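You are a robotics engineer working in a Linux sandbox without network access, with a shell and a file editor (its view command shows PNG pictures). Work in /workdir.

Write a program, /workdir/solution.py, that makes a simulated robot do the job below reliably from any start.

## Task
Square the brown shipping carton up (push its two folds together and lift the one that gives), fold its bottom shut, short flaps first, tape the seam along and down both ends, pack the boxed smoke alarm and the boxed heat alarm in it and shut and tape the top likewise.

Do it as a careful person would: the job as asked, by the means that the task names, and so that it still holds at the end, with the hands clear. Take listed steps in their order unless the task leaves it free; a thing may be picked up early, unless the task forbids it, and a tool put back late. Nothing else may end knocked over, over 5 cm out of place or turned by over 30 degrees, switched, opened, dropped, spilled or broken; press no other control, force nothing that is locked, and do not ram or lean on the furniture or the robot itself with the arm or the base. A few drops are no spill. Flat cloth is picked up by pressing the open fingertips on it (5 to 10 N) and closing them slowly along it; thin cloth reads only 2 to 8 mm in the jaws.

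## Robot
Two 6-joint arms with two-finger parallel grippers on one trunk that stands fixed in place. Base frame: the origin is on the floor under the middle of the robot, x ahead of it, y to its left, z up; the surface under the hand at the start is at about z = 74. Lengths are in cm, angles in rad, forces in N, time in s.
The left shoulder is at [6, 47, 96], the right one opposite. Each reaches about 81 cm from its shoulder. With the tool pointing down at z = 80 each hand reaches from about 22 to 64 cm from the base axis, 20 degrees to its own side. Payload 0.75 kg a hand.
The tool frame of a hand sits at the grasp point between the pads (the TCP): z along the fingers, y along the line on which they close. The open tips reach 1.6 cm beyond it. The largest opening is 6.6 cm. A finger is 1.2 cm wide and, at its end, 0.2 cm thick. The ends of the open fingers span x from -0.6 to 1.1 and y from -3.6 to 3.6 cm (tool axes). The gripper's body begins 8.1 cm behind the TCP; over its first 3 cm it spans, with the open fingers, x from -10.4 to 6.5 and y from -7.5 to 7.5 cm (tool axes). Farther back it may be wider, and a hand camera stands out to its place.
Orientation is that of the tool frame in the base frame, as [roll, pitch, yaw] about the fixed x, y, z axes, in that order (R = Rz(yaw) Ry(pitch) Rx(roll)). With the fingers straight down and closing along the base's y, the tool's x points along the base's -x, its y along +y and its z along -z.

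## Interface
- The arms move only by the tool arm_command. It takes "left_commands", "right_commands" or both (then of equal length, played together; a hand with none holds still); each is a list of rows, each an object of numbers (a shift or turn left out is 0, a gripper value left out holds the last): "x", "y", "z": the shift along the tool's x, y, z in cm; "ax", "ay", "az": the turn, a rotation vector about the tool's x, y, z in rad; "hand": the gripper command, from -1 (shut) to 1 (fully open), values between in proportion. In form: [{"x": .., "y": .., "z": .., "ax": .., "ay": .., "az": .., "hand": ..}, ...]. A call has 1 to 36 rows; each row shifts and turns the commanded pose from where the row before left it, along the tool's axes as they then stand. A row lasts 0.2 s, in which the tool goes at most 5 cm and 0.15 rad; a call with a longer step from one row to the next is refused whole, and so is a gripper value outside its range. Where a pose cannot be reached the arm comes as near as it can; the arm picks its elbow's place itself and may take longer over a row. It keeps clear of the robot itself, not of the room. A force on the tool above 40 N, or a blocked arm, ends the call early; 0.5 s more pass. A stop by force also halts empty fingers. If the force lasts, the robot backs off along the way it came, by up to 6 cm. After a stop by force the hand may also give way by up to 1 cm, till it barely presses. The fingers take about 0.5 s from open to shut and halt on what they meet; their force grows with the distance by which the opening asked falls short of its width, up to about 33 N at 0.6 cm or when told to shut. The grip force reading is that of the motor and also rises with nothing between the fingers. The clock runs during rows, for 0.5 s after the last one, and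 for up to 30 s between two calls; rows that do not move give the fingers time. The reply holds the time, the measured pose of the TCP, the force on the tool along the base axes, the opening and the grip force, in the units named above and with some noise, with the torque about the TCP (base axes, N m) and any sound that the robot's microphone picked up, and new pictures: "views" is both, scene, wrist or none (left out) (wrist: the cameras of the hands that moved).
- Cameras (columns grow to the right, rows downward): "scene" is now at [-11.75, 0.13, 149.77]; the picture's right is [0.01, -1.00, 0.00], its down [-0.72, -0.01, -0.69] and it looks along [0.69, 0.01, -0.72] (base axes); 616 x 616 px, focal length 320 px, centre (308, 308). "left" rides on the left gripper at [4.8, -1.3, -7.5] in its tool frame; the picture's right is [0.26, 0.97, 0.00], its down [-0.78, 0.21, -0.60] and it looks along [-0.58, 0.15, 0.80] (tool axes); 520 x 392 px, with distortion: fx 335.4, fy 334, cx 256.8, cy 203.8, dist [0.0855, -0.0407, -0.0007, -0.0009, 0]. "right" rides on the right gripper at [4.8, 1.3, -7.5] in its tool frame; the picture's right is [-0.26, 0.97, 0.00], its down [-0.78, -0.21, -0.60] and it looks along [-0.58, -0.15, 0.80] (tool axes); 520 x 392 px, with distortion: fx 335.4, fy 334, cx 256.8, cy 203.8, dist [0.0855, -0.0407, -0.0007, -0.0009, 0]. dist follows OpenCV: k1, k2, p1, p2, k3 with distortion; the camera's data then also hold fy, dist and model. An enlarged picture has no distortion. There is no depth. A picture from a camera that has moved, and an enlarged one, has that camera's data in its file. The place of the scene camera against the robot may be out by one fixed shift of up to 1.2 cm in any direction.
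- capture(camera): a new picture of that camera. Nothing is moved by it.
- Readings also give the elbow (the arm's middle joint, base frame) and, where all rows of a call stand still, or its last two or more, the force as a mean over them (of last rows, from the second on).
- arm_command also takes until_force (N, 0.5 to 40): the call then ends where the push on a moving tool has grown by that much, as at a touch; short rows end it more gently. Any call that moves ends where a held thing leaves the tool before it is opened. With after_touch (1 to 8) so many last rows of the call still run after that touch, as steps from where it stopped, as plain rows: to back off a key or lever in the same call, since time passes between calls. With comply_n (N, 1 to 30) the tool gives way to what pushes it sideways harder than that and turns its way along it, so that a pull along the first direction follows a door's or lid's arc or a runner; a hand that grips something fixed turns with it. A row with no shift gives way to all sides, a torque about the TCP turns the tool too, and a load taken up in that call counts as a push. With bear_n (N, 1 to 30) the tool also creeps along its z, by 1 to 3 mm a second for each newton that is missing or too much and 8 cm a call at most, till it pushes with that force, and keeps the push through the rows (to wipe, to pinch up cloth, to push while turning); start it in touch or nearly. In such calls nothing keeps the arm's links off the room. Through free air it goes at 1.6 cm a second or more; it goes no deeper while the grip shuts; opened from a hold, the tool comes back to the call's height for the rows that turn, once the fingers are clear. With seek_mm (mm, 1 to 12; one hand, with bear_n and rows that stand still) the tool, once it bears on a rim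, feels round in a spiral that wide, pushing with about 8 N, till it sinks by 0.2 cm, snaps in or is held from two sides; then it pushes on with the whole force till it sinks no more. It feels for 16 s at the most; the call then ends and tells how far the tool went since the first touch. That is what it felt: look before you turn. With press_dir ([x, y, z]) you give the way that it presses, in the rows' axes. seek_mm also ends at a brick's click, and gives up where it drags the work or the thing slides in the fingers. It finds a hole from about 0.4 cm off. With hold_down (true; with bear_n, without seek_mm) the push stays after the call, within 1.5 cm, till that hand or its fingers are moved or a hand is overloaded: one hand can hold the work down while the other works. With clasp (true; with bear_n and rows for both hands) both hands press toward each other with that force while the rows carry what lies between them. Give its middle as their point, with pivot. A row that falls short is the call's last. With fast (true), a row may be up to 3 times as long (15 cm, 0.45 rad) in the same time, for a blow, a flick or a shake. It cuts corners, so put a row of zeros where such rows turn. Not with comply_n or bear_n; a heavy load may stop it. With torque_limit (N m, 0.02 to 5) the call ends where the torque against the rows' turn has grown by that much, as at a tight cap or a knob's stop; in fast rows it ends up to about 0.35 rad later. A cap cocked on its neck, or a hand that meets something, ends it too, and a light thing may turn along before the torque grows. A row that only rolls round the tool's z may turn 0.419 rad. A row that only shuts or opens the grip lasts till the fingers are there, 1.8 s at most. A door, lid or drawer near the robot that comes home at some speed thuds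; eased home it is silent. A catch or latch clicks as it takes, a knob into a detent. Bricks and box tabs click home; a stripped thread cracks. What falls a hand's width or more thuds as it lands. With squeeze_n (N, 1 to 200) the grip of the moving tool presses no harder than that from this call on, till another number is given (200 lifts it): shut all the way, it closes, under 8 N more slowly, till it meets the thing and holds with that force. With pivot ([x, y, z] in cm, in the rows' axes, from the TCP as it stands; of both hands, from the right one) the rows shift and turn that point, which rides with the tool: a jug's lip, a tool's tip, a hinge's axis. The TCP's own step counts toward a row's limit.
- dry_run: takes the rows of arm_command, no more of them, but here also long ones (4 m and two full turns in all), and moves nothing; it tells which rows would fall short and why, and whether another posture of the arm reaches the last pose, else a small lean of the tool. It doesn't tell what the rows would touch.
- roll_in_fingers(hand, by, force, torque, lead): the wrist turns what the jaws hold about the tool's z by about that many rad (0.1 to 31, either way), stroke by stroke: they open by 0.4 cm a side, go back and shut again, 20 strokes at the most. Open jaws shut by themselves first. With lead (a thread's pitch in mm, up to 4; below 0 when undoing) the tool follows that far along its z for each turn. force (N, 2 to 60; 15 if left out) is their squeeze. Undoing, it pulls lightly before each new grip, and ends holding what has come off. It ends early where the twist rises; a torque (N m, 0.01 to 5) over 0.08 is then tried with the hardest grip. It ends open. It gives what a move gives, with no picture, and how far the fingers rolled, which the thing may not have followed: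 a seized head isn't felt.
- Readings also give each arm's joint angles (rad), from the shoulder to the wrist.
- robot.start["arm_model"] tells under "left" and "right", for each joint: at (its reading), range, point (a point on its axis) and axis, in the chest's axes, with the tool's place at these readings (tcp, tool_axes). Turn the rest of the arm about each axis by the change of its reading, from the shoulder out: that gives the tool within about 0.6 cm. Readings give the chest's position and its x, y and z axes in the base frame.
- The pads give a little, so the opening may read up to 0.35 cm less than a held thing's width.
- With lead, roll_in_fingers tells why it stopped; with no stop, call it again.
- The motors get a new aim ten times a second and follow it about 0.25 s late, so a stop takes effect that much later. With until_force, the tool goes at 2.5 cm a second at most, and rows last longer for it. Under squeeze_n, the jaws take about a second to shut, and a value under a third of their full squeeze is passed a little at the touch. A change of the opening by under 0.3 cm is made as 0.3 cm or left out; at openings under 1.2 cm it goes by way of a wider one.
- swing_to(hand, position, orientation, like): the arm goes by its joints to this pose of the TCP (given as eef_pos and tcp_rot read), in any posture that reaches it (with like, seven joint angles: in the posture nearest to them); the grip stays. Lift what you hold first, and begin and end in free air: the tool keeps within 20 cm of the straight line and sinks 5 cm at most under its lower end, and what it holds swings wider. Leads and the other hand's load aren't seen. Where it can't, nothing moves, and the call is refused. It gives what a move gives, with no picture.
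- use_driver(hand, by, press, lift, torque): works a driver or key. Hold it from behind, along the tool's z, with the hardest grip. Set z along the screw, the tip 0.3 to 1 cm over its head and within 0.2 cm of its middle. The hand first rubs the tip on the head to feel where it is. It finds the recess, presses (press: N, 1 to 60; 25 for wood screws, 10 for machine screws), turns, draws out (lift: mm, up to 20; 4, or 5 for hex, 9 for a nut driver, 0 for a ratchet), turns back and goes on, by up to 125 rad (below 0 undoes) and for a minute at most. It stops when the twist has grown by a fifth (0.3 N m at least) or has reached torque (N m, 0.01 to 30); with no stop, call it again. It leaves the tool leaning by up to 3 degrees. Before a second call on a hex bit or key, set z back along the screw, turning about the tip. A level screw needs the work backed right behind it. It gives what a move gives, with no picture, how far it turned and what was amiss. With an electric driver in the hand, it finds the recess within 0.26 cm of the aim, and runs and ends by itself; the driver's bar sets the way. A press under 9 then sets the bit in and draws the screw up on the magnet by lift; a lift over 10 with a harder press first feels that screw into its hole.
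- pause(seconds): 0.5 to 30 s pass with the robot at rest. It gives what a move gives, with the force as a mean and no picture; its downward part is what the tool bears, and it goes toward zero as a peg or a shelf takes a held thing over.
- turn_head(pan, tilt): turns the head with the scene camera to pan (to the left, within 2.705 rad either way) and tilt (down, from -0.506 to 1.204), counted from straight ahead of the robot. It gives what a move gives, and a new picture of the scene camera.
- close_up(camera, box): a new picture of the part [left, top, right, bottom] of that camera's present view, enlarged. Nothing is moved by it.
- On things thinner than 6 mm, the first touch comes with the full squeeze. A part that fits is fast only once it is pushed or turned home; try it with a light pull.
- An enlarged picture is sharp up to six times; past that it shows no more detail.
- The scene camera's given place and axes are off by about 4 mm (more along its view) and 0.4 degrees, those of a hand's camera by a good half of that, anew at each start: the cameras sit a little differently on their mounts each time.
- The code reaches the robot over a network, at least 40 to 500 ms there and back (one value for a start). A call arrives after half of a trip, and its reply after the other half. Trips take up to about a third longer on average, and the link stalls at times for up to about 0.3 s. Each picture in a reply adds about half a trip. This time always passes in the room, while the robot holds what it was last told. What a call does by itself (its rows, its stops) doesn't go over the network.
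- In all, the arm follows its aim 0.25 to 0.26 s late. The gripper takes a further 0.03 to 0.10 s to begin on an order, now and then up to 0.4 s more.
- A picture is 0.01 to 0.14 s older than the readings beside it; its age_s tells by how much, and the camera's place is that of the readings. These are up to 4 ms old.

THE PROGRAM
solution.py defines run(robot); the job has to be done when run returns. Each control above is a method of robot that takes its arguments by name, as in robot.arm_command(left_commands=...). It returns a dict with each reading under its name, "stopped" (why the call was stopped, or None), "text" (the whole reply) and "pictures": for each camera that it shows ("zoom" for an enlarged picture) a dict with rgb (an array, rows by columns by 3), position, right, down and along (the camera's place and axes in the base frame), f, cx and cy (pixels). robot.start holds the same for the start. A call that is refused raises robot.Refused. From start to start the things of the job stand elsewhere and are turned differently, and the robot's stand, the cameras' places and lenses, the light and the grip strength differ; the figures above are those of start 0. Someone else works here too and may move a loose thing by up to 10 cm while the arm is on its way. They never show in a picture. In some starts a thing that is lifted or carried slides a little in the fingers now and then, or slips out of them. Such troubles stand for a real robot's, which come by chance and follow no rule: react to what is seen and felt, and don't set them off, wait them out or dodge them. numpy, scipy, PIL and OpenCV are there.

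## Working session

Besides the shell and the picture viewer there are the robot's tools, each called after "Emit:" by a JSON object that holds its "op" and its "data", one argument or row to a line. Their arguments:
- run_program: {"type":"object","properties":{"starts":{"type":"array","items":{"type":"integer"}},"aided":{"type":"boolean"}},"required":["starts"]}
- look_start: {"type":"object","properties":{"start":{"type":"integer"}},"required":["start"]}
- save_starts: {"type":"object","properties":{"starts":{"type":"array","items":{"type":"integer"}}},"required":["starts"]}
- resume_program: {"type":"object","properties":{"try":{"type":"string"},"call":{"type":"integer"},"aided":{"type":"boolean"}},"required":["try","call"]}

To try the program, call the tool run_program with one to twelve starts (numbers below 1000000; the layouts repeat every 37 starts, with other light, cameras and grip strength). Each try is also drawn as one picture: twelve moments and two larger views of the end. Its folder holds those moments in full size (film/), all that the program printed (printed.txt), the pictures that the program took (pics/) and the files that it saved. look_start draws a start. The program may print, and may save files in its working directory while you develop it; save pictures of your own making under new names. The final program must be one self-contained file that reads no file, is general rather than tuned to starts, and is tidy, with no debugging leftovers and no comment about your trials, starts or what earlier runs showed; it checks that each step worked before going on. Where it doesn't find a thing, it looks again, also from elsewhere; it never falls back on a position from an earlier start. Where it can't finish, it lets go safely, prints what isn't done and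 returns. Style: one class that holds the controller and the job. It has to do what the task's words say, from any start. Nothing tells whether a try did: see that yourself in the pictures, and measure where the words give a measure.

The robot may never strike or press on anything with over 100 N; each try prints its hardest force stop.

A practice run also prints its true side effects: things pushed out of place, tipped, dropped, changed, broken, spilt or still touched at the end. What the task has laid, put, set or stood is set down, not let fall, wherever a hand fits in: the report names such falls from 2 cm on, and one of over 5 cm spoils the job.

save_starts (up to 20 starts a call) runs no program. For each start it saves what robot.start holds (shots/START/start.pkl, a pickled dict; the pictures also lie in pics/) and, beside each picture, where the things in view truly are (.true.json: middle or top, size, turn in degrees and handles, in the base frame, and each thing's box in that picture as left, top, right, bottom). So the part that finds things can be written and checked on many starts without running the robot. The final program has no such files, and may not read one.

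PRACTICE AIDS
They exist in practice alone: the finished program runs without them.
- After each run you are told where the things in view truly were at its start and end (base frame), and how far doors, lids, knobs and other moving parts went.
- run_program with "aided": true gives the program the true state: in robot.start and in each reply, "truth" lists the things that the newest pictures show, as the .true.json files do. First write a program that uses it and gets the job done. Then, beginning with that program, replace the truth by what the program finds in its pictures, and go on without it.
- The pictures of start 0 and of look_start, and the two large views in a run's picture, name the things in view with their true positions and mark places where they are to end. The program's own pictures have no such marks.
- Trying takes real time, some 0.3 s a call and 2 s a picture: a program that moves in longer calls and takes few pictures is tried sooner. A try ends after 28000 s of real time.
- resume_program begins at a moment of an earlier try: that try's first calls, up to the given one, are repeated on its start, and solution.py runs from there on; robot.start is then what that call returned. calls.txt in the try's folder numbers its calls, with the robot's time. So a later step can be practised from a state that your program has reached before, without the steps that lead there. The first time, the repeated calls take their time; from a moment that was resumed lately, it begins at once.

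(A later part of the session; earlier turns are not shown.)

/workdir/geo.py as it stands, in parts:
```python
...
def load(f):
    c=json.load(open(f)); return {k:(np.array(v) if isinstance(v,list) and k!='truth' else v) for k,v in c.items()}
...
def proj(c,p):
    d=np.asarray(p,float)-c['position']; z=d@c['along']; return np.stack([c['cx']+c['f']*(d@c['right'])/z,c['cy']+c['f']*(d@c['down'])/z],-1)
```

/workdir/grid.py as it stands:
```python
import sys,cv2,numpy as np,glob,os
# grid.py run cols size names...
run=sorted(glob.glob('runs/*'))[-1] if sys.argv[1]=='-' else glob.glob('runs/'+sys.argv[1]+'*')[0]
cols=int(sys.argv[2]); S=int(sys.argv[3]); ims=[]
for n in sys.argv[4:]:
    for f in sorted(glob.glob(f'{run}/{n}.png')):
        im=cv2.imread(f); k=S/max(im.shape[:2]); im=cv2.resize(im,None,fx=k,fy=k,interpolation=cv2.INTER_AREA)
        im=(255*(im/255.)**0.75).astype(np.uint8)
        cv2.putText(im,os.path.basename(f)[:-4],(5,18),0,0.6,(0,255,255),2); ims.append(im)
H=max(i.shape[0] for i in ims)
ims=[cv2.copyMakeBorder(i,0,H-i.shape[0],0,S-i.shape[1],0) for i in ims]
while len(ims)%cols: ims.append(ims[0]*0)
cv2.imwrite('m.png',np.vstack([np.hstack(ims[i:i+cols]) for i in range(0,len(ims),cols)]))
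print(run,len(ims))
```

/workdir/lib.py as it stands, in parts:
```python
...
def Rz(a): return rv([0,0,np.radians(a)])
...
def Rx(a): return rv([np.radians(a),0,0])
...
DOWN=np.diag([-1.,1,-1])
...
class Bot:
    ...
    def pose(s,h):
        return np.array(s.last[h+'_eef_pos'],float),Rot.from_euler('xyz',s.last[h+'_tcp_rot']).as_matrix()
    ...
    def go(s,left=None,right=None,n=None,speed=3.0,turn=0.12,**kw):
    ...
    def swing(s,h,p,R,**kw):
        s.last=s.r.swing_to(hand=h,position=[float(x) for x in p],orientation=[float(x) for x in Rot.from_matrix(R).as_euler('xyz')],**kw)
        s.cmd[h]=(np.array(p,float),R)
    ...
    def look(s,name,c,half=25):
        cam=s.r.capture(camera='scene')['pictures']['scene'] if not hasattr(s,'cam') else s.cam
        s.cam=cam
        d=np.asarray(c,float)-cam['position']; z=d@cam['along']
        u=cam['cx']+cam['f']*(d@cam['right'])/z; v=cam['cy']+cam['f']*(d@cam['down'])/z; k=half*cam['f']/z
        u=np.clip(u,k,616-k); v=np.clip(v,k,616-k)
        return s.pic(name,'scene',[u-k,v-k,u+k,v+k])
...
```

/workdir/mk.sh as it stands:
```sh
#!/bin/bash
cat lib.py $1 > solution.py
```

Emit:
{"op": "run_program", "data": {
  "starts": [0],
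  "aided": true
}}

```text
start 0: the program ran to its end; ended at 46 s after 33 calls; force stops 0; side effects: sh gun is still touched; picture: runs/018_start0/film.png
truly, at the start (base frame, cm): boxed smoke alarm middle [31.4, 16.4, 79.2], turned 143.0 degrees; brown shipping carton inside top [33.3, -10.5, 82.8], turned -90.0 degrees; boxed heat alarm middle [49.1, 19.3, 79.2], turned 123.0 degrees; brown shipping carton left bottom flap middle [28.8, -7.0, 74.9], turned to 0.0 degrees (shut 90.0, open 0.0); brown shipping carton front bottom flap middle [28.4, -10.5, 74.2], turned to 0.0 degrees (shut 90.0, open 0.0); brown shipping carton left wall middle [39.0, -7.0, 74.9], turned to 2.0 degrees (shut 90.0, open 0.0); brown shipping carton back bottom flap middle [28.4, -27.5, 75.2], turned to 0.0 degrees (shut 90.0, open 0.0); brown shipping carton back wall middle [39.0, -27.5, 75.2], turned to 178.0 degrees (shut 90.0, open 0.0); brown shipping carton left top flap middle [49.2, -7.0, 74.9], turned to 0.0 degrees (shut 90.0, open 0.0); brown shipping carton front top flap middle [49.6, -10.5, 74.2], turned to 0.0 degrees (shut 90.0, open 0.0); brown shipping carton back top flap middle [49.6, -27.5, 75.2], turned to 0.0 degrees (shut 90.0, open 0.0)
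truly, at the end (base frame, cm): boxed smoke alarm middle [31.4, 16.4, 79.2], turned 143.0 degrees; brown shipping carton inside top [33.3, -10.5, 82.8], turned -90.0 degrees; boxed heat alarm middle [49.1, 19.3, 79.2], turned 123.0 degrees; red tape gun middle [37.9, -33.6, 90.6], turned 94.0 degrees; brown shipping carton left bottom flap middle [28.8, -7.0, 74.9], turned to 0.0 degrees (shut 90.0, open 0.0); brown shipping carton left wall middle [39.0, -7.0, 74.9], turned to 2.0 degrees (shut 90.0, open 0.0); brown shipping carton front bottom flap middle [28.4, -10.5, 74.2], turned to 0.0 degrees (shut 90.0, open 0.0); brown shipping carton left top flap middle [49.2, -7.0, 74.9], turned to 0.0 degrees (shut 90.0, open 0.0); brown shipping carton front top flap middle [49.6, -10.5, 74.2], turned to 0.0 degrees (shut 90.0, open 0.0); brown shipping carton back wall middle [39.0, -27.5, 75.2], turned to 178.0 degrees (shut 90.0, open 0.0); brown shipping carton right top flap middle [49.2, -31.0, 74.5], turned to 0.0 degrees (shut 90.0, open 0.0); brown shipping carton back bottom flap middle [28.4, -27.5, 75.2], turned to 0.0 degrees (shut 90.0, open 0.0); brown shipping carton back top flap middle [49.6, -27.5, 75.2], turned to 0.0 degrees (shut 90.0, open 0.0); carton leaflet middle [76.9, -19.0, 87.3], turned -90.0 degrees
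truly, parts that move: brown shipping carton left bottom flap turns from 90 (shut) to 0 (open) degrees: 0 at the start, 0 to 0 on the way, 0 at the end; brown shipping carton front bottom flap turns from 90 (shut) to 0 (open) degrees: 0 at the start, 0 to 0 on the way, 0 at the end; brown shipping carton left wall turns from 90 (shut) to 0 (open) degrees: 2 at the start, 2 to 2 on the way, 2 at the end; brown shipping carton back bottom flap turns from 90 (shut) to 0 (open) degrees: 0 at the start, 0 to 0 on the way, 0 at the end; brown shipping carton back wall turns from 90 (shut) to 0 (open) degrees: 178 at the start, 178 to 178 on the way, 178 at the end; brown shipping carton left top flap turns from 90 (shut) to 0 (open) degrees: 0 at the start, 0 to 0 on the way, 0 at the end; brown shipping carton front top flap turns from 90 (shut) to 0 (open) degrees: 0 at the start, 0 to 0 on the way, 0 at the end; brown shipping carton back top flap turns from 90 (shut) to 0 (open) degrees: 0 at the start, 0 to 0 on the way, 0 at the end
[33.04 -6.02 83.46] [ 1.05  0.67  1.45  0.33  0.48 -0.78]
g0 rol [ 39.41 -35.77  78.55] centre [ 39.27 -41.12  92.77] [38.9, -41.0, 92.4] 71.0 91 [0.2, 0.7, 1.1] None ['red tape gun']
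g1 rol [ 38.87 -36.14  76.11] centre [ 38.9  -41.35  90.39] [38.4, -41.2, 90.1] 96.0 90 [1.8, 1.7, 9.1] None ['red tape gun']
g2 rol [ 39.11 -30.32  76.31] centre [ 39.08 -35.57  90.58] [38.5, -35.4, 90.2] 95.0 90 [-3.8, -6.7, 11.6] None ['red tape gun']
g3 rol [ 38.96 -28.32  75.81] centre [ 39.13 -38.79  86.82] [38.7, -38.4, 86.7] 90.0 88 [2.8, 2.6, 3.2] None ['red tape gun']
g4 rol [ 38.77 -24.11  75.87] centre [ 38.8  -34.86  86.62] [38.4, -34.5, 86.6] 89.0 87 [-5.3, -3.2, 6.1] None ['red tape gun']
g5 rol [ 38.4  -22.76  80.35] centre [ 38.59 -33.71  90.88] [37.9, -33.5, 90.6] 94.0 85 [-0.4, 4.6, -7.8] None ['red tape gun']
```

```bash
cd /workdir; python3 grid.py - 4 480 'g[1-5]' 'lg[1-5]'
```

```text
runs/018_start0 12
```

View /workdir/m.png

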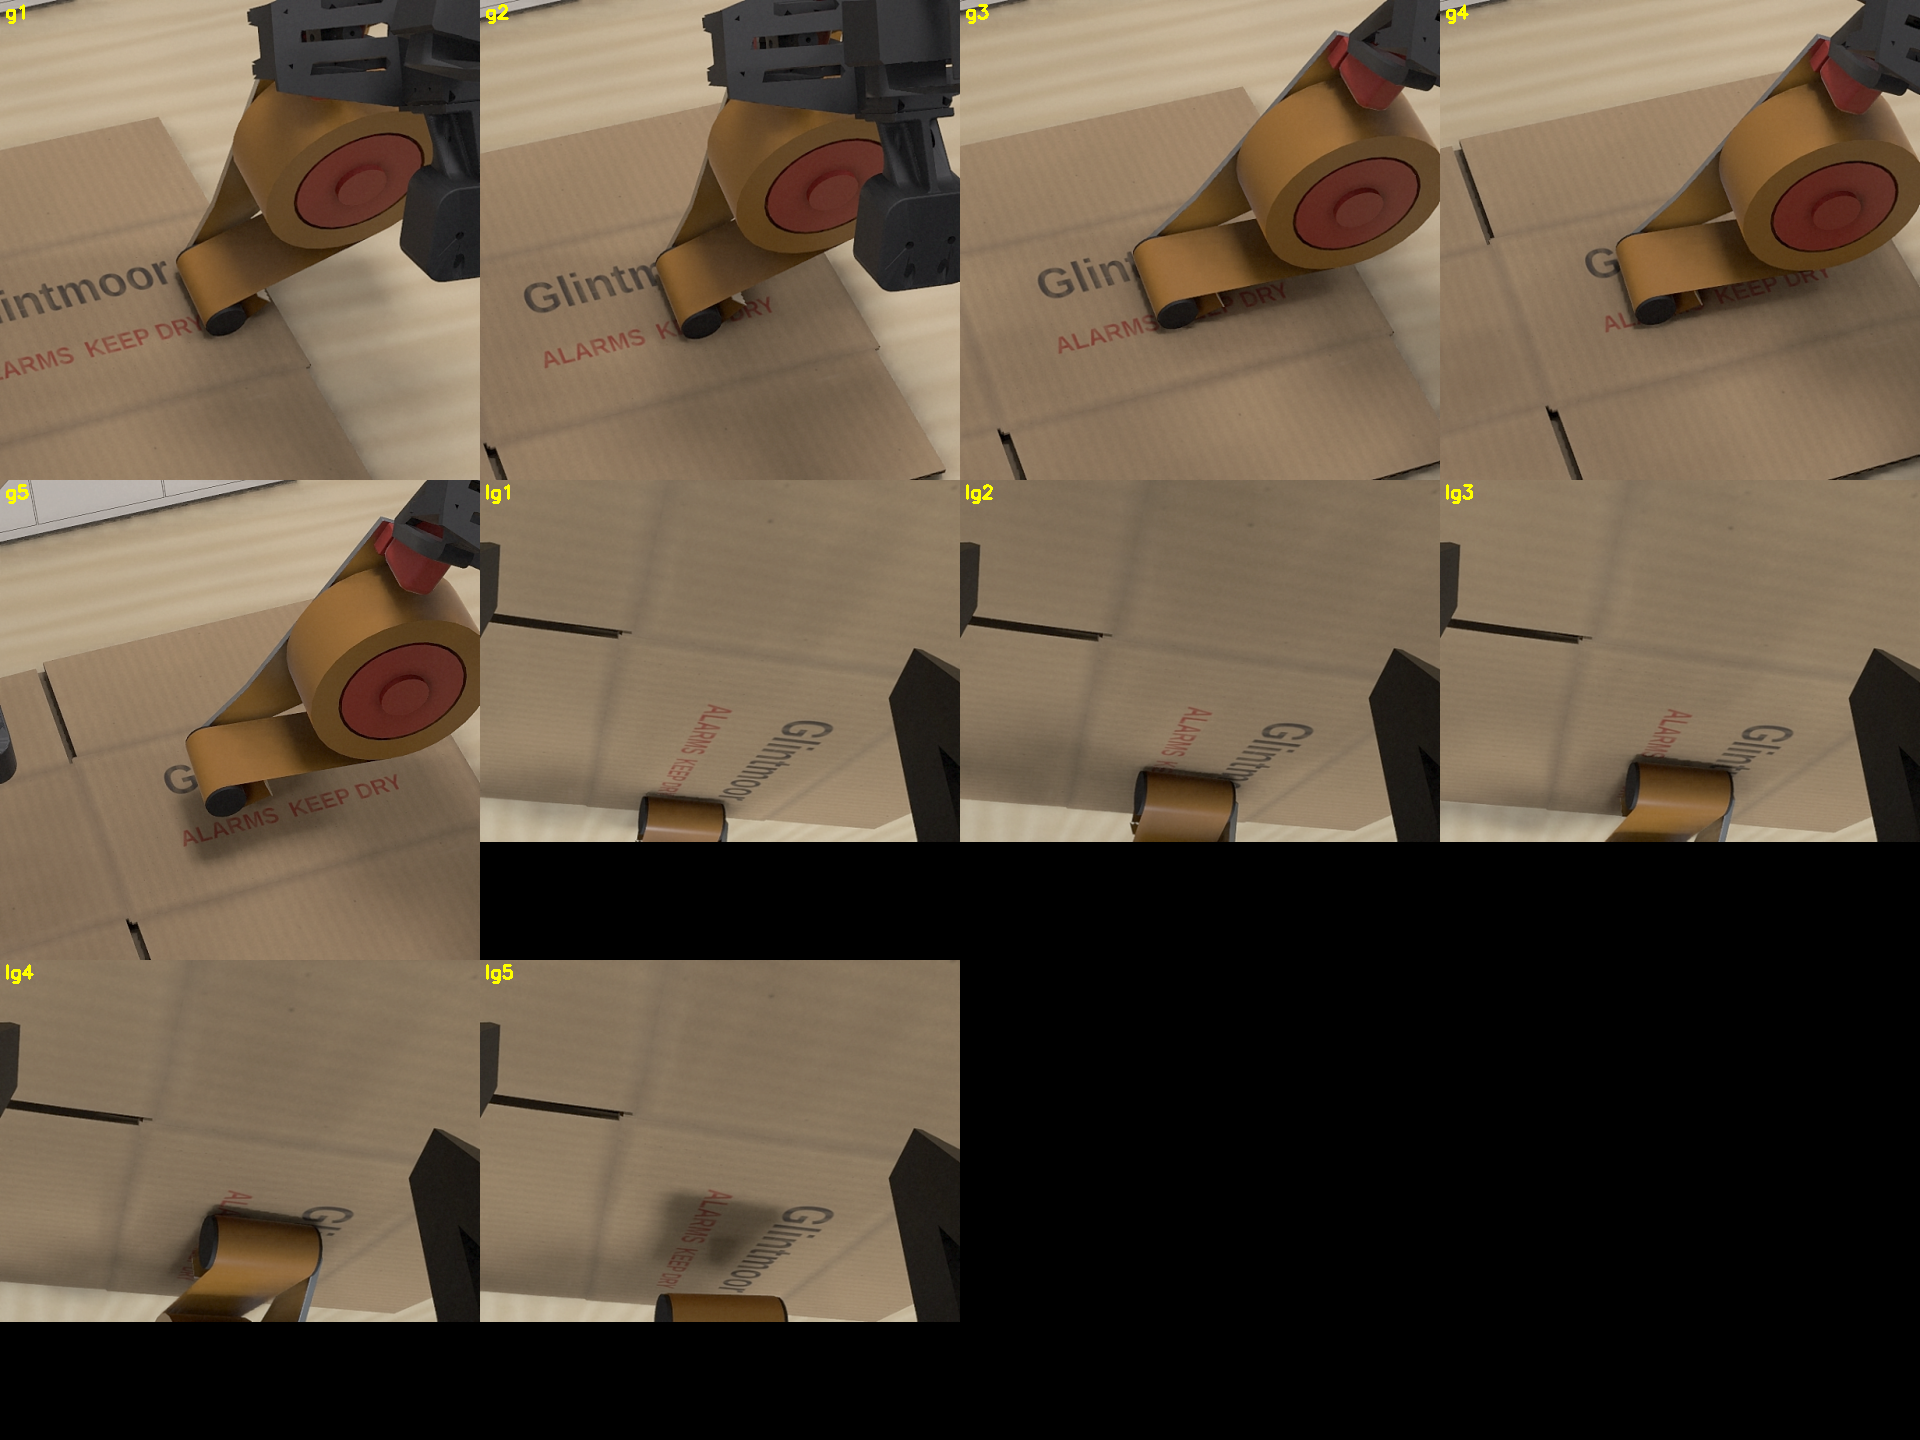

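```bash
cd /workdir
cat tab.py; cat geo.py; head -c 1500 shots/0/*scene*.true.json; ls shots/0; head -20 runs/018_start0/calls.txt | cut -c1-200
```

```text
import json,pickle,glob
for s in range(37):
    T={}
    for f in glob.glob(f'shots/{s}/pics/*.true.json'):
        for t in json.load(open(f))['things']: T[t['name'].replace('brown shipping carton ','')]=t
    d=pickle.load(open(f'shots/{s}/start.pkl','rb'))
    def g(n,k):
        return T[n].get(k) if n in T else None
    print(s,'in',g('inside','top'),g('inside','size'),g('inside','yaw'),'| smoke',g('boxed smoke alarm','centre'),g('boxed smoke alarm','yaw'),'| heat',g('boxed heat alarm','centre'),g('boxed heat alarm','yaw'),'| gun',g('red tape gun','centre'),g('red tape gun','yaw'))
    if s==1: print(T['red tape gun'])
    if s==0: names=set()
    names|=set(T)
print(names)
import numpy as np,json
np.set_printoptions(precision=2,suppress=True,linewidth=160)
def load(f):
    c=json.load(open(f)); return {k:(np.array(v) if isinstance(v,list) and k!='truth' else v) for k,v in c.items()}
def ray(c,u,v): return c['along']+c['right']*(u-c['cx'])/c['f']+c['down']*(v-c['cy'])/c.get('fy',c['f'])
def onz(c,u,v,z):
    d=ray(c,u,v); return c['position']+d*(z-c['position'][2])/d[2]
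def proj(c,p):
    d=np.asarray(p,float)-c['position']; z=d@c['along']; return np.stack([c['cx']+c['f']*(d@c['right'])/z,c['cy']+c['f']*(d@c['down'])/z],-1)
pics
start.pkl
1 1.3 s turn_head
2 4.9 s arm_command
3 7.1 s arm_command
4 8.2 s arm_command
5 9.0 s arm_command
6 9.8 s arm_command
7 10.6 s arm_command
8 11.6 s arm_command
9 14.2 s arm_command
10 16.7 s arm_command
11 20.1 s arm_command
12 23.3 s arm_command
13 25.7 s swing_to
14 27.5 s swing_to
15 28.9 s arm_command
16 30.7 s arm_command
17 30.8 s close_up
18 31.0 s close_up
19 33.0 s arm_command
20 33.1 s close_uphead: cannot open 'shots/0/*scene*.true.json' for reading: No such file or directory
```

```bash
cd /workdir; cat > maps.py <<'E'
import json,pickle,glob,numpy as np,cv2
from geo import *
def things(s):
    T={}
    for f in glob.glob(f'shots/{s}/pics/*.true.json'):
        for t in json.load(open(f))['things']: T[t['name'].replace('brown shipping carton ','')]=t
    return T
if __name__=='__main__':
  ims=[]
  K=2.6
  for s in range(37):
    d=pickle.load(open(f'shots/{s}/start.pkl','rb')); c=d['pictures']['scene']
    u,v=np.meshgrid(np.arange(int(120*K)),np.arange(int(76*K)))
    P=np.stack([90-v/K,45-u/K,np.full(u.shape,74.)],-1)
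    q=proj(c,P).astype(np.float32)
    im=cv2.remap(c['rgb'][:,:,::-1].copy(),q[...,0],q[...,1],cv2.INTER_LINEAR)
    im=(255*(im/255.)**0.7).astype(np.uint8)
    def px(x,y): return (int((45-y)*K),int((90-x)*K))
    T=things(s)
    for n in('boxed smoke alarm','boxed heat alarm'):
        if n in T:
            t=T[n]; a=np.radians(t['yaw']); e=np.array([np.cos(a),np.sin(a)]); f=np.array([-e[1],e[0]]); sz=t['size']
            cv2.polylines(im,[np.array([px(*(t['centre'][:2]+e*i*sz[0]/2+f*j*sz[1]/2)) for i,j in((1,1),(1,-1),(-1,-1),(-1,1))])],True,(0,255,0),1)
    cv2.drawMarker(im,px(35,0),(0,0,255),cv2.MARKER_CROSS,8)
    cv2.putText(im,str(s),(3,15),0,0.55,(0,255,255),2); ims.append(im)
  while len(ims)%6: ims.append(ims[0]*0)
  cv2.imwrite('m.png',np.vstack([np.hstack(ims[i:i+6]) for i in range(0,len(ims),6)]))
E
python3 maps.py
```

```text
(no output)
```

View /workdir/m.png

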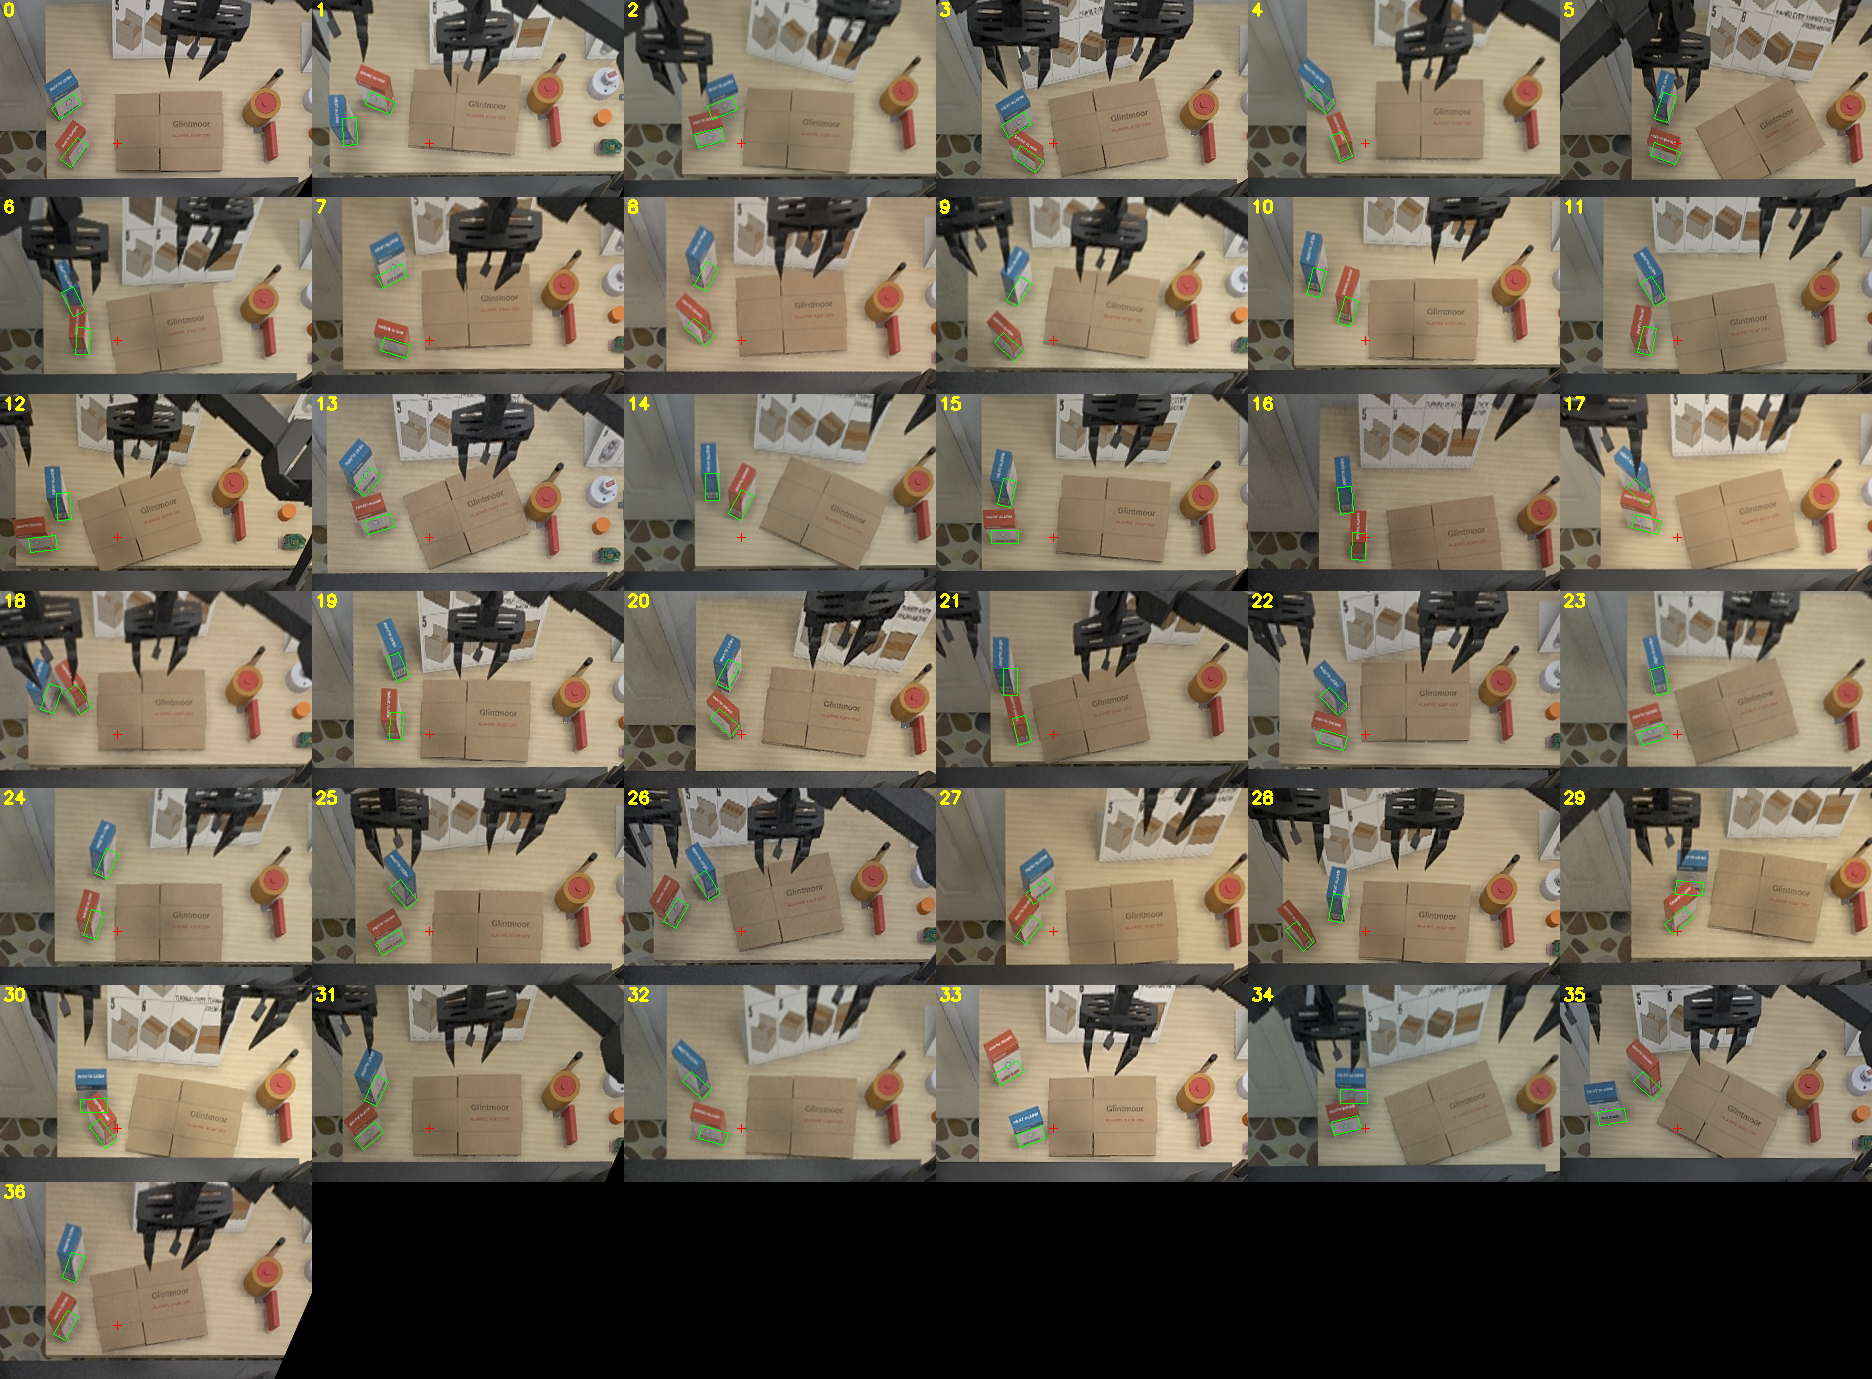

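```bash
cd /workdir
python3 - <<'E'
from maps import *
for s in (15,4,32,34,10):
    T=things(s)
    print(s,{k:(t.get('centre'),t.get('yaw')) for k,t in T.items() if k in('brown shipping carton','boxed smoke alarm','boxed heat alarm','red tape gun','carton leaflet')})
T=things(15)
for k in('brown shipping carton','left wall','inside','left bottom flap','boxed smoke alarm'): print(T.get(k))
E
cat runs/015_start0/printed.txt | cut -c1-200
```

```text
15 {'brown shipping carton': ([42.2, -13.6, 74.2], -95.0), 'boxed smoke alarm': ([35.0, 18.5, 79.2], -89.0), 'boxed heat alarm': ([52.0, 17.8, 79.2], -13.0)}
4 {'brown shipping carton': ([44.0, -15.5, 74.2], -90.0), 'boxed smoke alarm': ([33.6, 9.0, 79.2], 22.0), 'boxed heat alarm': ([51.7, 17.3, 79.2], 49.0)}
32 {'boxed smoke alarm': ([32.1, 10.6, 79.2], -107.0), 'boxed heat alarm': ([51.2, 16.9, 79.2], 48.0), 'carton leaflet': ([72.0, -21.6, 87.3], -76.0), 'red tape gun': ([42.4, -53.8, 76.9], 5.0)}
34 {'brown shipping carton': ([37.2, -23.4, 74.2], -71.0), 'boxed smoke alarm': ([36.0, 7.2, 79.2], 104.0), 'boxed heat alarm': ([47.0, 4.3, 79.2], -91.0)}
10 {'boxed smoke alarm': ([45.8, 6.5, 79.2], -18.0), 'boxed heat alarm': ([57.1, 18.6, 79.2], 166.0), 'red tape gun': ([47.4, -53.8, 76.9], 5.0), 'carton leaflet': ([78.2, -20.3, 87.3], -93.0)}
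{'name': 'brown shipping carton', 'centre': [42.2, -13.6, 74.2], 'size': [24.0, 12.6, 0.4], 'yaw': -95.0, 'tilt': 0, 'foot_top_z': [74.0, 74.3]}
{'name': 'brown shipping carton left wall', 'centre': [42.5, -10.1, 74.9], 'moves': 'turns', 'axis': [-1.0, 0.09, 0.0], 'pivot': [41.7, -18.5, 75.0], 'now': 2.0, 'shut_open': [90.0, 0.0]}
{'name': 'brown shipping carton inside', 'top': [36.5, -13.0, 82.8], 'size': [22.8, 15.8], 'yaw': -95.0}
{'name': 'brown shipping carton left bottom flap', 'centre': [32.3, -9.1, 74.9], 'handles': [[28.6, -11.5, 75.0]], 'moves': 'turns', 'axis': [-0.09, -0.99, 0.03], 'pivot': [36.6, -9.5, 74.9], 'now': 0.0, 'shut_open': [90.0, 0.0]}
{'name': 'boxed smoke alarm', 'centre': [35.0, 18.5, 79.2], 'size': [10.4, 5.2, 10.4], 'yaw': -89.0, 'tilt': 0, 'foot_top_z': [74.0, 84.4]}
00 [39.74  2.32 74.51] [ 40.31 -38.29  74.93] [3.1, -0.6, 0.8] [2.0] [38.9, -9.8, 74.2] 0
01 [40.23  2.24 74.55] [ 40.2  -37.49  74.92] [6.8, -17.1, -2.0] [2.0] [38.9, -9.0, 74.3] 0
02 [40.82  2.79 74.57] [ 39.82 -36.79  76.86] [7.2, -13.1, -8.2] [8.5] [39.3, -8.4, 74.3] 0
10 [40.84  2.98 74.54] [ 39.91 -36.06  79.4 ] [3.8, -11.4, -4.5] [17.3] [39.3, -8.2, 74.3] 0
11 [40.86  3.09 74.55] [ 40.81 -34.62  82.84] [2.7, -13.4, 0.6] [29.8] [39.3, -8.2, 74.3] 0
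12 [40.89  3.14 74.54] [ 41.25 -32.35  86.07] [-1.2, -15.0, 5.1] [43.3] [39.3, -8.2, 74.3] 1
13 [40.82  3.48 74.55] [ 41.67 -27.04  90.07] [-5.7, -15.0, 20.4] [66.3] [39.4, -8.1, 74.4] 1
  STOP stopped in row 6 (left hand): the force on the tool passed its limit at 40 N (the readings are from after the stop); the commanded pose is now the measured one
14 [40.84  3.42 74.57] [ 41.76 -21.74  90.81] [5.3, 1.4, -4.7] [53.5] [39.6, -7.9, 78.5] 19
20 [40.84  3.43 74.57] [ 40.29 -27.63  89.05] [1.1, 0.3, 2.7] [47.9] [39.4, -8.3, 76.0] 9
21 [40.84  3.44 74.58] [ 39.81 -35.47  91.88] [-0.1, 0.7, -6.2] [23.9] [39.4, -8.3, 74.2] 0
22 [40.84  3.44 74.58] [ 39.81 -35.47  91.88] [-0.1, 0.7, -6.2] [23.9] [39.4, -8.3, 74.2] 0
```

```bash
cd /workdir; cat > e8.py <<'E'
def run(robot):
    b=Bot(robot)
    c0=np.array([42.2,-13.6,74]); M=Rz(-95+90); O=c0+12*M[:,1]
    def W(u,z,x=0): return O+M@[x,-u,z]
    def loc(p): q=M.T@(p-O); return np.array([q[0],-q[1],q[2]])
    b.swing('left',[36,25,105],DOWN)
    C=np.array([-0.6,0,1.6])
    def Lp(u,z,F=(0,0,0),t=27): R=M@Rx(-t)@Rz(-90)@DOWN; return load('left',W(u,z)-R@C,R,M@np.array(F,float))+(-1,)
    def Rp(u,z,F=(0,0,0),t=27): R=M@Rx(t)@Rz(90)@DOWN; return load('right',W(u,z)-R@C,R,M@np.array(F,float))+(-1,)
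    def tip(h):
        p,R=b.pose(h); return loc(p+R@C)
    def rep(k):
        b.look('g%s'%k,W(15,8),28); T=b.truth; c=T.get('brown shipping carton',{})
        print(k,tip('left'),tip('right'),b.last['right_force'],[T[n]['now'] for n in('left wall','right wall') if n in T][:1],c.get('centre'),c.get('tilt'))
    b.go(left=Lp(-.5,16),right=Rp(42,16))
    b.go(left=Lp(-.5,2),right=Rp(42,2))
    b.go(left=Lp(-.5,.5,(0,0,-6)),n=3)
    ul=tip('left')[1]
    b.go(right=Rp(42,.75),speed=0.6)
    b.go(right=(b.cmd['right'][0]+2*M[:,1],None),speed=0.7); rep('00')
    b.go(left=Lp(ul,.5,(0,-8,-6)),right=Rp(39.3,.9,(0,18,0)),n=5); rep('01')
    b.go(right=Rp(39.3,3.2,(0,18,0)),n=6); rep('02')
    uc=tip('left')[1]+24
    for k,th in enumerate((20,35,50)):
        t=np.radians(th); r=17 if th<30 else 16
        b.go(left=Lp(ul,.5,(0,0,-5),27),right=Rp(uc+r*np.cos(t),r*np.sin(t)+.3,(0,8 if th<30 else 0,0),min(45,20+th*0.7)),speed=1); rep('1%d'%k)
    uc=tip('left')[1]+24
    b.go(right=[Rp(uc+17.5*np.cos(t),17.5*np.sin(t),t=45) for t in np.radians([40,25,10])]+[Rp(uc+22,6,t=45),Rp(uc+24,14,t=45)],speed=1.5); rep('20')
    th0=b.truth['left wall']['now']
    w=2.8
    def S(th,press=0.,back=0.):
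        t=np.radians(th); tl=np.radians(min(45,90-th/2))
        A=np.array([uc,.35])+17*np.array([np.cos(t),np.sin(t)])
        z=np.array([-np.sin(tl),-np.cos(tl)]); y=np.array([-np.cos(tl),np.sin(tl)]); n=np.array([np.sin(t),-np.cos(t)])
        r1=([0,1],A[1]+.35-y[1]*w/2)
        r2=(y,y@(A+.35*n)+w/2) if np.degrees(tl)<90-th else (n,n@A+.35+n@y*w/2)
        m=np.linalg.solve([r1[0],r2[0]],[r1[1],r2[1]])-z*(1.6+back)-press*np.array([np.cos(t),np.sin(t)])
        R=M@Rx(np.degrees(tl))@DOWN
        return W(m[0],m[1]),R,w/3.3-1
    b.go(right=S(th0,0,7)); b.go(right=S(th0,0,0),speed=1); rep('21')
    b.go(right=[S(th,.5) for th in np.linspace(th0,75,8)[1:]],speed=1.5); rep('22')
    b.go(left=Lp(ul-3,4)); b.go(left=Lp(ul-8,25)); b.go(left=([30,40,108],None));rep('23')
    for k,(a0,a1) in enumerate(((75,95),(95,115),(115,135))):
        b.go(right=[S(th,.6) for th in np.linspace(a0,a1,4)[1:]],speed=1.5); rep('3%d'%k)
    b.go(right=[S(th,0) for th in np.linspace(135,85,6)[1:]],speed=1.5); rep('40')
    b.go(right=S(85,0,10)); rep('41')
    robot.pause(seconds=20); rep('42')
E
./mk.sh e8.py
```

```text
(no output)
```

Emit:
{"op": "run_program", "data": {
  "starts": [15],
  "aided": true
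}}

```text
start 15: the program ran to its end; ended at 86 s after 41 calls; force stops 0; side effects: none; picture: runs/019_start15/film.png
truly, at the start (base frame, cm): brown shipping carton middle [42.2, -13.6, 74.2], turned -95.0 degrees; boxed smoke alarm middle [35.0, 18.5, 79.2], turned -89.0 degrees; brown shipping carton inside top [36.5, -13.0, 82.8], turned -95.0 degrees; boxed heat alarm middle [52.0, 17.8, 79.2], turned -13.0 degrees; brown shipping carton left bottom flap middle [32.3, -9.1, 74.9], turned to 0.0 degrees (shut 90.0, open 0.0); brown shipping carton front bottom flap middle [31.6, -12.5, 74.2], turned to 0.0 degrees (shut 90.0, open 0.0); brown shipping carton left wall middle [42.5, -10.1, 74.9], turned to 2.0 degrees (shut 90.0, open 0.0); brown shipping carton back bottom flap middle [30.0, -29.5, 75.2], turned to 0.0 degrees (shut 90.0, open 0.0); brown shipping carton back wall middle [40.6, -30.5, 75.2], turned to 178.0 degrees (shut 90.0, open 0.0); brown shipping carton left top flap middle [52.7, -11.0, 74.9], turned to 0.0 degrees (shut 90.0, open 0.0); brown shipping carton front top flap middle [52.8, -14.6, 74.2], turned to 0.0 degrees (shut 90.0, open 0.0); brown shipping carton back top flap middle [51.2, -31.5, 75.2], turned to 0.0 degrees (shut 90.0, open 0.0)
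truly, at the end (base frame, cm): brown shipping carton middle [43.0, -0.6, 74.2], turned -97.0 degrees; boxed smoke alarm middle [35.0, 18.5, 79.2], turned -89.0 degrees; brown shipping carton inside top [37.4, 0.1, 82.8], turned -97.0 degrees; boxed heat alarm middle [52.0, 17.8, 79.2], turned -13.0 degrees; brown shipping carton back wall middle [41.0, -16.7, 79.9], turned to 161.8 degrees (shut 90.0, open 0.0); brown shipping carton right wall middle [40.5, -20.6, 76.8], turned to 18.2 degrees (shut 90.0, open 0.0); brown shipping carton back top flap middle [51.6, -18.0, 79.8], turned to 0.1 degrees (shut 90.0, open 0.0); brown shipping carton right top flap middle [50.7, -21.9, 76.8], turned to -0.1 degrees (shut 90.0, open 0.0); brown shipping carton back bottom flap middle [30.5, -15.3, 79.8], turned to 0.2 degrees (shut 90.0, open 0.0); brown shipping carton right bottom flap middle [30.3, -19.3, 76.8], turned to -0.1 degrees (shut 90.0, open 0.0); red tape gun middle [42.4, -53.8, 76.9], turned 5.0 degrees; carton leaflet middle [72.9, -21.8, 87.3], turned -92.0 degrees; brown shipping carton front top flap middle [53.6, -2.0, 74.2], turned to 1.0 degrees (shut 90.0, open 0.0); brown shipping carton left wall middle [43.5, 3.3, 77.2], turned to 18.2 degrees (shut 90.0, open 0.0); brown shipping carton front bottom flap middle [32.5, 0.7, 74.2], turned to 0.6 degrees (shut 90.0, open 0.0); brown shipping carton left top flap middle [53.7, 2.0, 77.2], turned to -0.1 degrees (shut 90.0, open 0.0)
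truly, parts that move: brown shipping carton left bottom flap turns from 90 (shut) to 0 (open) degrees: 0 at the start, 0 to 0.3 on the way, 0.3 at the end; brown shipping carton front bottom flap turns from 90 (shut) to 0 (open) degrees: 0 at the start, 0 to 0.6 on the way, 0.6 at the end; brown shipping carton left wall turns from 90 (shut) to 0 (open) degrees: 2 at the start, 2 to 71.2 on the way, 18.2 at the end; brown shipping carton back bottom flap turns from 90 (shut) to 0 (open) degrees: 0 at the start, 0 to 0.2 on the way, 0.2 at the end; brown shipping carton back wall turns from 90 (shut) to 0 (open) degrees: 178 at the start, 108.9 to 178 on the way, 161.8 at the end; brown shipping carton left top flap turns from 90 (shut) to 0 (open) degrees: 0 at the start, -0.1 to 0 on the way, -0.1 at the end; brown shipping carton front top flap turns from 90 (shut) to 0 (open) degrees: 0 at the start, 0 to 1 on the way, 1 at the end; brown shipping carton back top flap turns from 90 (shut) to 0 (open) degrees: 0 at the start, 0 to 0.1 on the way, 0.1 at the end
00 [-0.12 -0.99  0.7 ] [ 0.26 39.7   1.03] [2.7, -2.3, 2.7] [2.0] [42.3, -12.5, 74.2] 0
01 [ 1.17 -1.95  0.71] [-0.11 38.44  0.98] [0.7, -14.2, 0.5] [2.0] [42.7, -11.3, 74.3] 0
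02 [ 1.16 -1.98  0.71] [-0.25 38.21  2.85] [5.5, -12.8, -8.4] [7.8] [42.7, -11.3, 74.3] 0
10 [ 1.17 -2.03  0.72] [-0.21 37.87  5.66] [3.5, -8.3, -5.4] [12.9] [42.7, -11.2, 74.6] 1
11 [ 1.17 -2.06  0.72] [ 0.27 36.4   9.03] [0.2, -8.9, -3.8] [29.3] [42.7, -11.3, 74.3] 0
12 [ 1.17 -2.09  0.71] [ 0.69 34.06 12.36] [-1.1, -11.0, 0.5] [43.1] [42.7, -11.3, 74.3] 1
20 [ 0.79 -1.7   0.73] [-0.29 45.49 13.37] [0.8, 0.1, -7.0] [10.1] [42.6, -11.6, 74.2] 0
21 [ 0.8  -1.72  0.72] [ 1.38 38.02  3.12] [-3.2, -12.2, 9.3] [5.2] [42.7, -11.6, 74.3] 0
22 [ 1.04 -2.2   0.66] [ 2.25 26.83 17.59] [-5.7, -13.8, 25.9] [71.2] [43.1, -11.3, 74.3] 1
23 [-16.64 -39.06  32.45] [ 0.63 25.05 16.1 ] [0.1, -0.6, 2.8] [18.2] [43.0, -0.6, 74.2] 0
30 [-16.73 -39.06  32.39] [ 0.24 20.05 16.3 ] [-7.7, -3.0, 1.1] [18.2] [43.0, -0.6, 74.2] 0
31 [-16.77 -39.07  32.38] [ 0.39 14.95 14.97] [-7.5, -3.9, -0.1] [18.2] [43.0, -0.6, 74.2] 0
32 [-16.8  -39.07  32.37] [ 0.59 10.44 11.98] [-8.4, -6.0, 0.2] [18.2] [43.0, -0.6, 74.2] 0
40 [-16.83 -39.08  32.37] [ 0.7  22.53 16.27] [9.3, 3.1, -3.8] [18.2] [43.0, -0.6, 74.2] 0
41 [-16.84 -39.08  32.37] [ 0.44 29.73 23.04] [1.0, 0.4, -6.7] [18.2] [43.0, -0.6, 74.2] 0
42 [-16.84 -39.08  32.37] [ 0.44 29.73 23.04] [1.0, 0.4, -6.7] [18.2] [43.0, -0.6, 74.2] 0
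```

```bash
cd /workdir; python3 - <<'E'
s=open('e8.py').read()
i=s.index("    b.go(right=[S(th,.5)")
s=s[:i]+'''    b.go(right=[S(th,0.0) for th in np.linspace(th0,65,8)[1:]],speed=1.5); rep('22')
    b.go(left=Lp(ul,.5,(0,0,-4),44)); rep('23')
    b.go(right=[S(th,0.2) for th in (75,85,92)],speed=1.5); rep('24')
    b.go(left=Lp(ul-3,2,t=44)); b.go(left=Lp(ul-8,25,t=44)); b.go(left=([30,40,108],None));rep('25')
    for k,(a0,a1) in enumerate(((92,105),(105,120),(120,145))):
        b.go(right=[S(th,.3) for th in np.linspace(a0,a1,4)[1:]],speed=1.5); rep('3%d'%k)
    robot.pause(seconds=5)
    for k,(a0,a1) in enumerate(((145,120),(120,100),(100,80))):
        b.go(right=[S(th,.0) for th in np.linspace(a0,a1,4)[1:]],speed=1.5); rep('4%d'%k)
    b.go(right=S(70,0,10)); rep('50')
    robot.pause(seconds=20); rep('51')
'''
open('e8.py','w').write(s)
E
./mk.sh e8.py
```

```text
(no output)
```

Emit:
{"op": "run_program", "data": {
  "starts": [15],
  "aided": true
}}

```text
start 15: the program ran to its end; ended at 100 s after 50 calls; force stops 0; side effects: none; picture: runs/020_start15/film.png
truly, at the start (base frame, cm): brown shipping carton middle [42.2, -13.6, 74.2], turned -95.0 degrees; boxed smoke alarm middle [35.0, 18.5, 79.2], turned -89.0 degrees; brown shipping carton inside top [36.5, -13.0, 82.8], turned -95.0 degrees; boxed heat alarm middle [52.0, 17.8, 79.2], turned -13.0 degrees; brown shipping carton left bottom flap middle [32.3, -9.1, 74.9], turned to 0.0 degrees (shut 90.0, open 0.0); brown shipping carton front bottom flap middle [31.6, -12.5, 74.2], turned to 0.0 degrees (shut 90.0, open 0.0); brown shipping carton left wall middle [42.5, -10.1, 74.9], turned to 2.0 degrees (shut 90.0, open 0.0); brown shipping carton back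 bottom flap middle [30.0, -29.5, 75.2], turned to 0.0 degrees (shut 90.0, open 0.0); brown shipping carton back wall middle [40.6, -30.5, 75.2], turned to 178.0 degrees (shut 90.0, open 0.0); brown shipping carton left top flap middle [52.7, -11.0, 74.9], turned to 0.0 degrees (shut 90.0, open 0.0); brown shipping carton front top flap middle [52.8, -14.6, 74.2], turned to 0.0 degrees (shut 90.0, open 0.0); brown shipping carton back top flap middle [51.2, -31.5, 75.2], turned to 0.0 degrees (shut 90.0, open 0.0)
truly, at the end (base frame, cm): brown shipping carton middle [40.9, -16.5, 74.2], turned -93.0 degrees; boxed smoke alarm middle [35.0, 18.5, 79.2], turned -88.0 degrees; boxed heat alarm middle [52.0, 17.8, 79.2], turned -13.0 degrees; brown shipping carton right wall middle [40.3, -29.3, 82.8], turned to 85.9 degrees (shut 90.0, open 0.0); brown shipping carton right bottom flap middle [30.1, -28.8, 82.8], turned to -0.0 degrees (shut 90.0, open 0.0); brown shipping carton right top flap middle [50.5, -29.8, 82.8], turned to -0.0 degrees (shut 90.0, open 0.0); brown shipping carton back wall middle [40.9, -17.7, 91.5], turned to 94.1 degrees (shut 90.0, open 0.0); brown shipping carton back bottom flap middle [30.3, -17.2, 91.5], turned to 0.0 degrees (shut 90.0, open 0.0); brown shipping carton back top flap middle [51.5, -18.3, 91.5], turned to 0.0 degrees (shut 90.0, open 0.0); red tape gun middle [42.4, -53.8, 76.9], turned 5.0 degrees; brown shipping carton front bottom flap middle [30.3, -16.0, 74.2], turned to 0.1 degrees (shut 90.0, open 0.0); brown shipping carton front top flap middle [51.6, -17.1, 74.2], turned to 0.2 degrees (shut 90.0, open 0.0); brown shipping carton left wall middle [41.5, -5.0, 82.9], turned to 85.9 degrees (shut 90.0, open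 0.0); brown shipping carton left bottom flap middle [31.3, -4.4, 82.9], turned to 0.0 degrees (shut 90.0, open 0.0); brown shipping carton left top flap middle [51.7, -5.5, 82.9], turned to 0.0 degrees (shut 90.0, open 0.0); carton leaflet middle [72.9, -21.8, 87.3], turned -92.0 degrees
truly, parts that move: brown shipping carton left bottom flap turns from 90 (shut) to 0 (open) degrees: 0 at the start, 0 to 0 on the way, 0 at the end; brown shipping carton front bottom flap turns from 90 (shut) to 0 (open) degrees: 0 at the start, 0 to 0.1 on the way, 0.1 at the end; brown shipping carton left wall turns from 90 (shut) to 0 (open) degrees: 2 at the start, 2 to 135 on the way, 85.9 at the end; brown shipping carton back bottom flap turns from 90 (shut) to 0 (open) degrees: 0 at the start, 0 to 0 on the way, 0 at the end; brown shipping carton back wall turns from 90 (shut) to 0 (open) degrees: 178 at the start, 45 to 178 on the way, 94.1 at the end; brown shipping carton left top flap turns from 90 (shut) to 0 (open) degrees: 0 at the start, 0 to 0 on the way, 0 at the end; brown shipping carton front top flap turns from 90 (shut) to 0 (open) degrees: 0 at the start, 0 to 0.2 on the way, 0.2 at the end; brown shipping carton back top flap turns from 90 (shut) to 0 (open) degrees: 0 at the start, 0 to 0 on the way, 0 at the end
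00 [-0.13 -0.99  0.7 ] [ 0.23 39.71  1.  ] [3.7, -1.9, 3.0] [2.0] [42.3, -12.5, 74.2] 0
01 [ 1.11 -1.88  0.7 ] [-0.09 38.49  0.99] [2.1, -14.2, -0.5] [2.0] [42.7, -11.3, 74.3] 0
02 [ 1.13 -1.91  0.7 ] [-0.25 38.27  2.8 ] [4.6, -13.2, -8.4] [7.6] [42.7, -11.3, 74.3] 0
10 [ 1.14 -1.95  0.72] [-0.15 37.95  5.62] [3.5, -8.5, -5.5] [13.0] [42.7, -11.3, 74.6] 1
11 [ 1.14 -1.97  0.72] [ 0.2  36.47  9.  ] [-1.4, -9.4, -2.1] [29.3] [42.7, -11.4, 74.3] 0
12 [ 1.14 -1.99  0.71] [ 0.71 34.18 12.33] [-1.2, -11.3, 0.7] [43.0] [42.7, -11.4, 74.3] 1
20 [ 1.   -1.86  0.73] [-0.29 45.59 13.4 ] [0.8, 0.0, -7.0] [9.0] [42.6, -11.4, 74.2] 0
21 [ 1.01 -1.88  0.72] [ 1.48 37.88  3.16] [-4.2, -9.3, 17.6] [5.3] [42.8, -11.4, 74.3] 0
22 [ 1.05 -2.06  0.7 ] [ 1.84 30.13 15.96] [-6.9, -16.0, 14.7] [58.3] [42.9, -11.4, 74.3] 1
23 [ 1.36 -2.55  0.87] [ 1.82 29.81 16.06] [-5.4, -14.4, 14.2] [59.3] [43.0, -11.2, 74.4] 1
24 [ 1.38 -2.53  0.87] [ 1.94 21.33 18.72] [-3.5, -4.7, 17.1] [90.6] [43.0, -11.3, 74.5] 2
25 [-16.63 -38.82  32.7 ] [ 1.87 21.07 18.73] [-1.0, -4.3, 17.5] [89.5] [43.0, -11.3, 74.2] 0
30 [-16.73 -38.82  32.7 ] [ 1.83 17.3  18.28] [-0.2, -1.8, 15.2] [102.0] [43.0, -11.3, 74.2] 0
31 [-16.75 -38.82  32.7 ] [ 0.49 13.05 15.46] [-6.0, -2.4, 5.1] [125.0] [41.4, -13.5, 74.2] 0
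32 [-16.78 -38.81  32.7 ] [ 1.82  8.26 13.13] [-13.3, -14.9, 25.8] [135.0] [43.0, -11.2, 74.2] 0
40 [-16.82 -38.81  32.75] [ 0.47 12.75 14.8 ] [9.0, 6.6, 1.4] [127.5] [41.3, -13.8, 74.2] 0
41 [-16.83 -38.81  32.74] [ 0.67 17.94 17.04] [8.6, 5.8, 1.5] [115.0] [41.1, -15.6, 74.2] 0
42 [-16.85 -38.81  32.75] [ 0.81 22.62 18.33] [5.7, 5.3, 15.4] [101.2] [41.0, -16.3, 74.2] 0
50 [-16.85 -38.81  32.75] [ 0.41 33.57 22.15] [0.4, 0.7, -5.9] [85.9] [40.9, -16.5, 74.2] 0
51 [-16.85 -38.81  32.75] [ 0.41 33.57 22.15] [0.4, 0.7, -5.9] [85.9] [40.9, -16.5, 74.2] 0
```

```bash
cd /workdir
python3 grid.py - 4 400 g21 g22 g24 g25 g31 g32 g41 g51
```

```text
runs/020_start15 8
```

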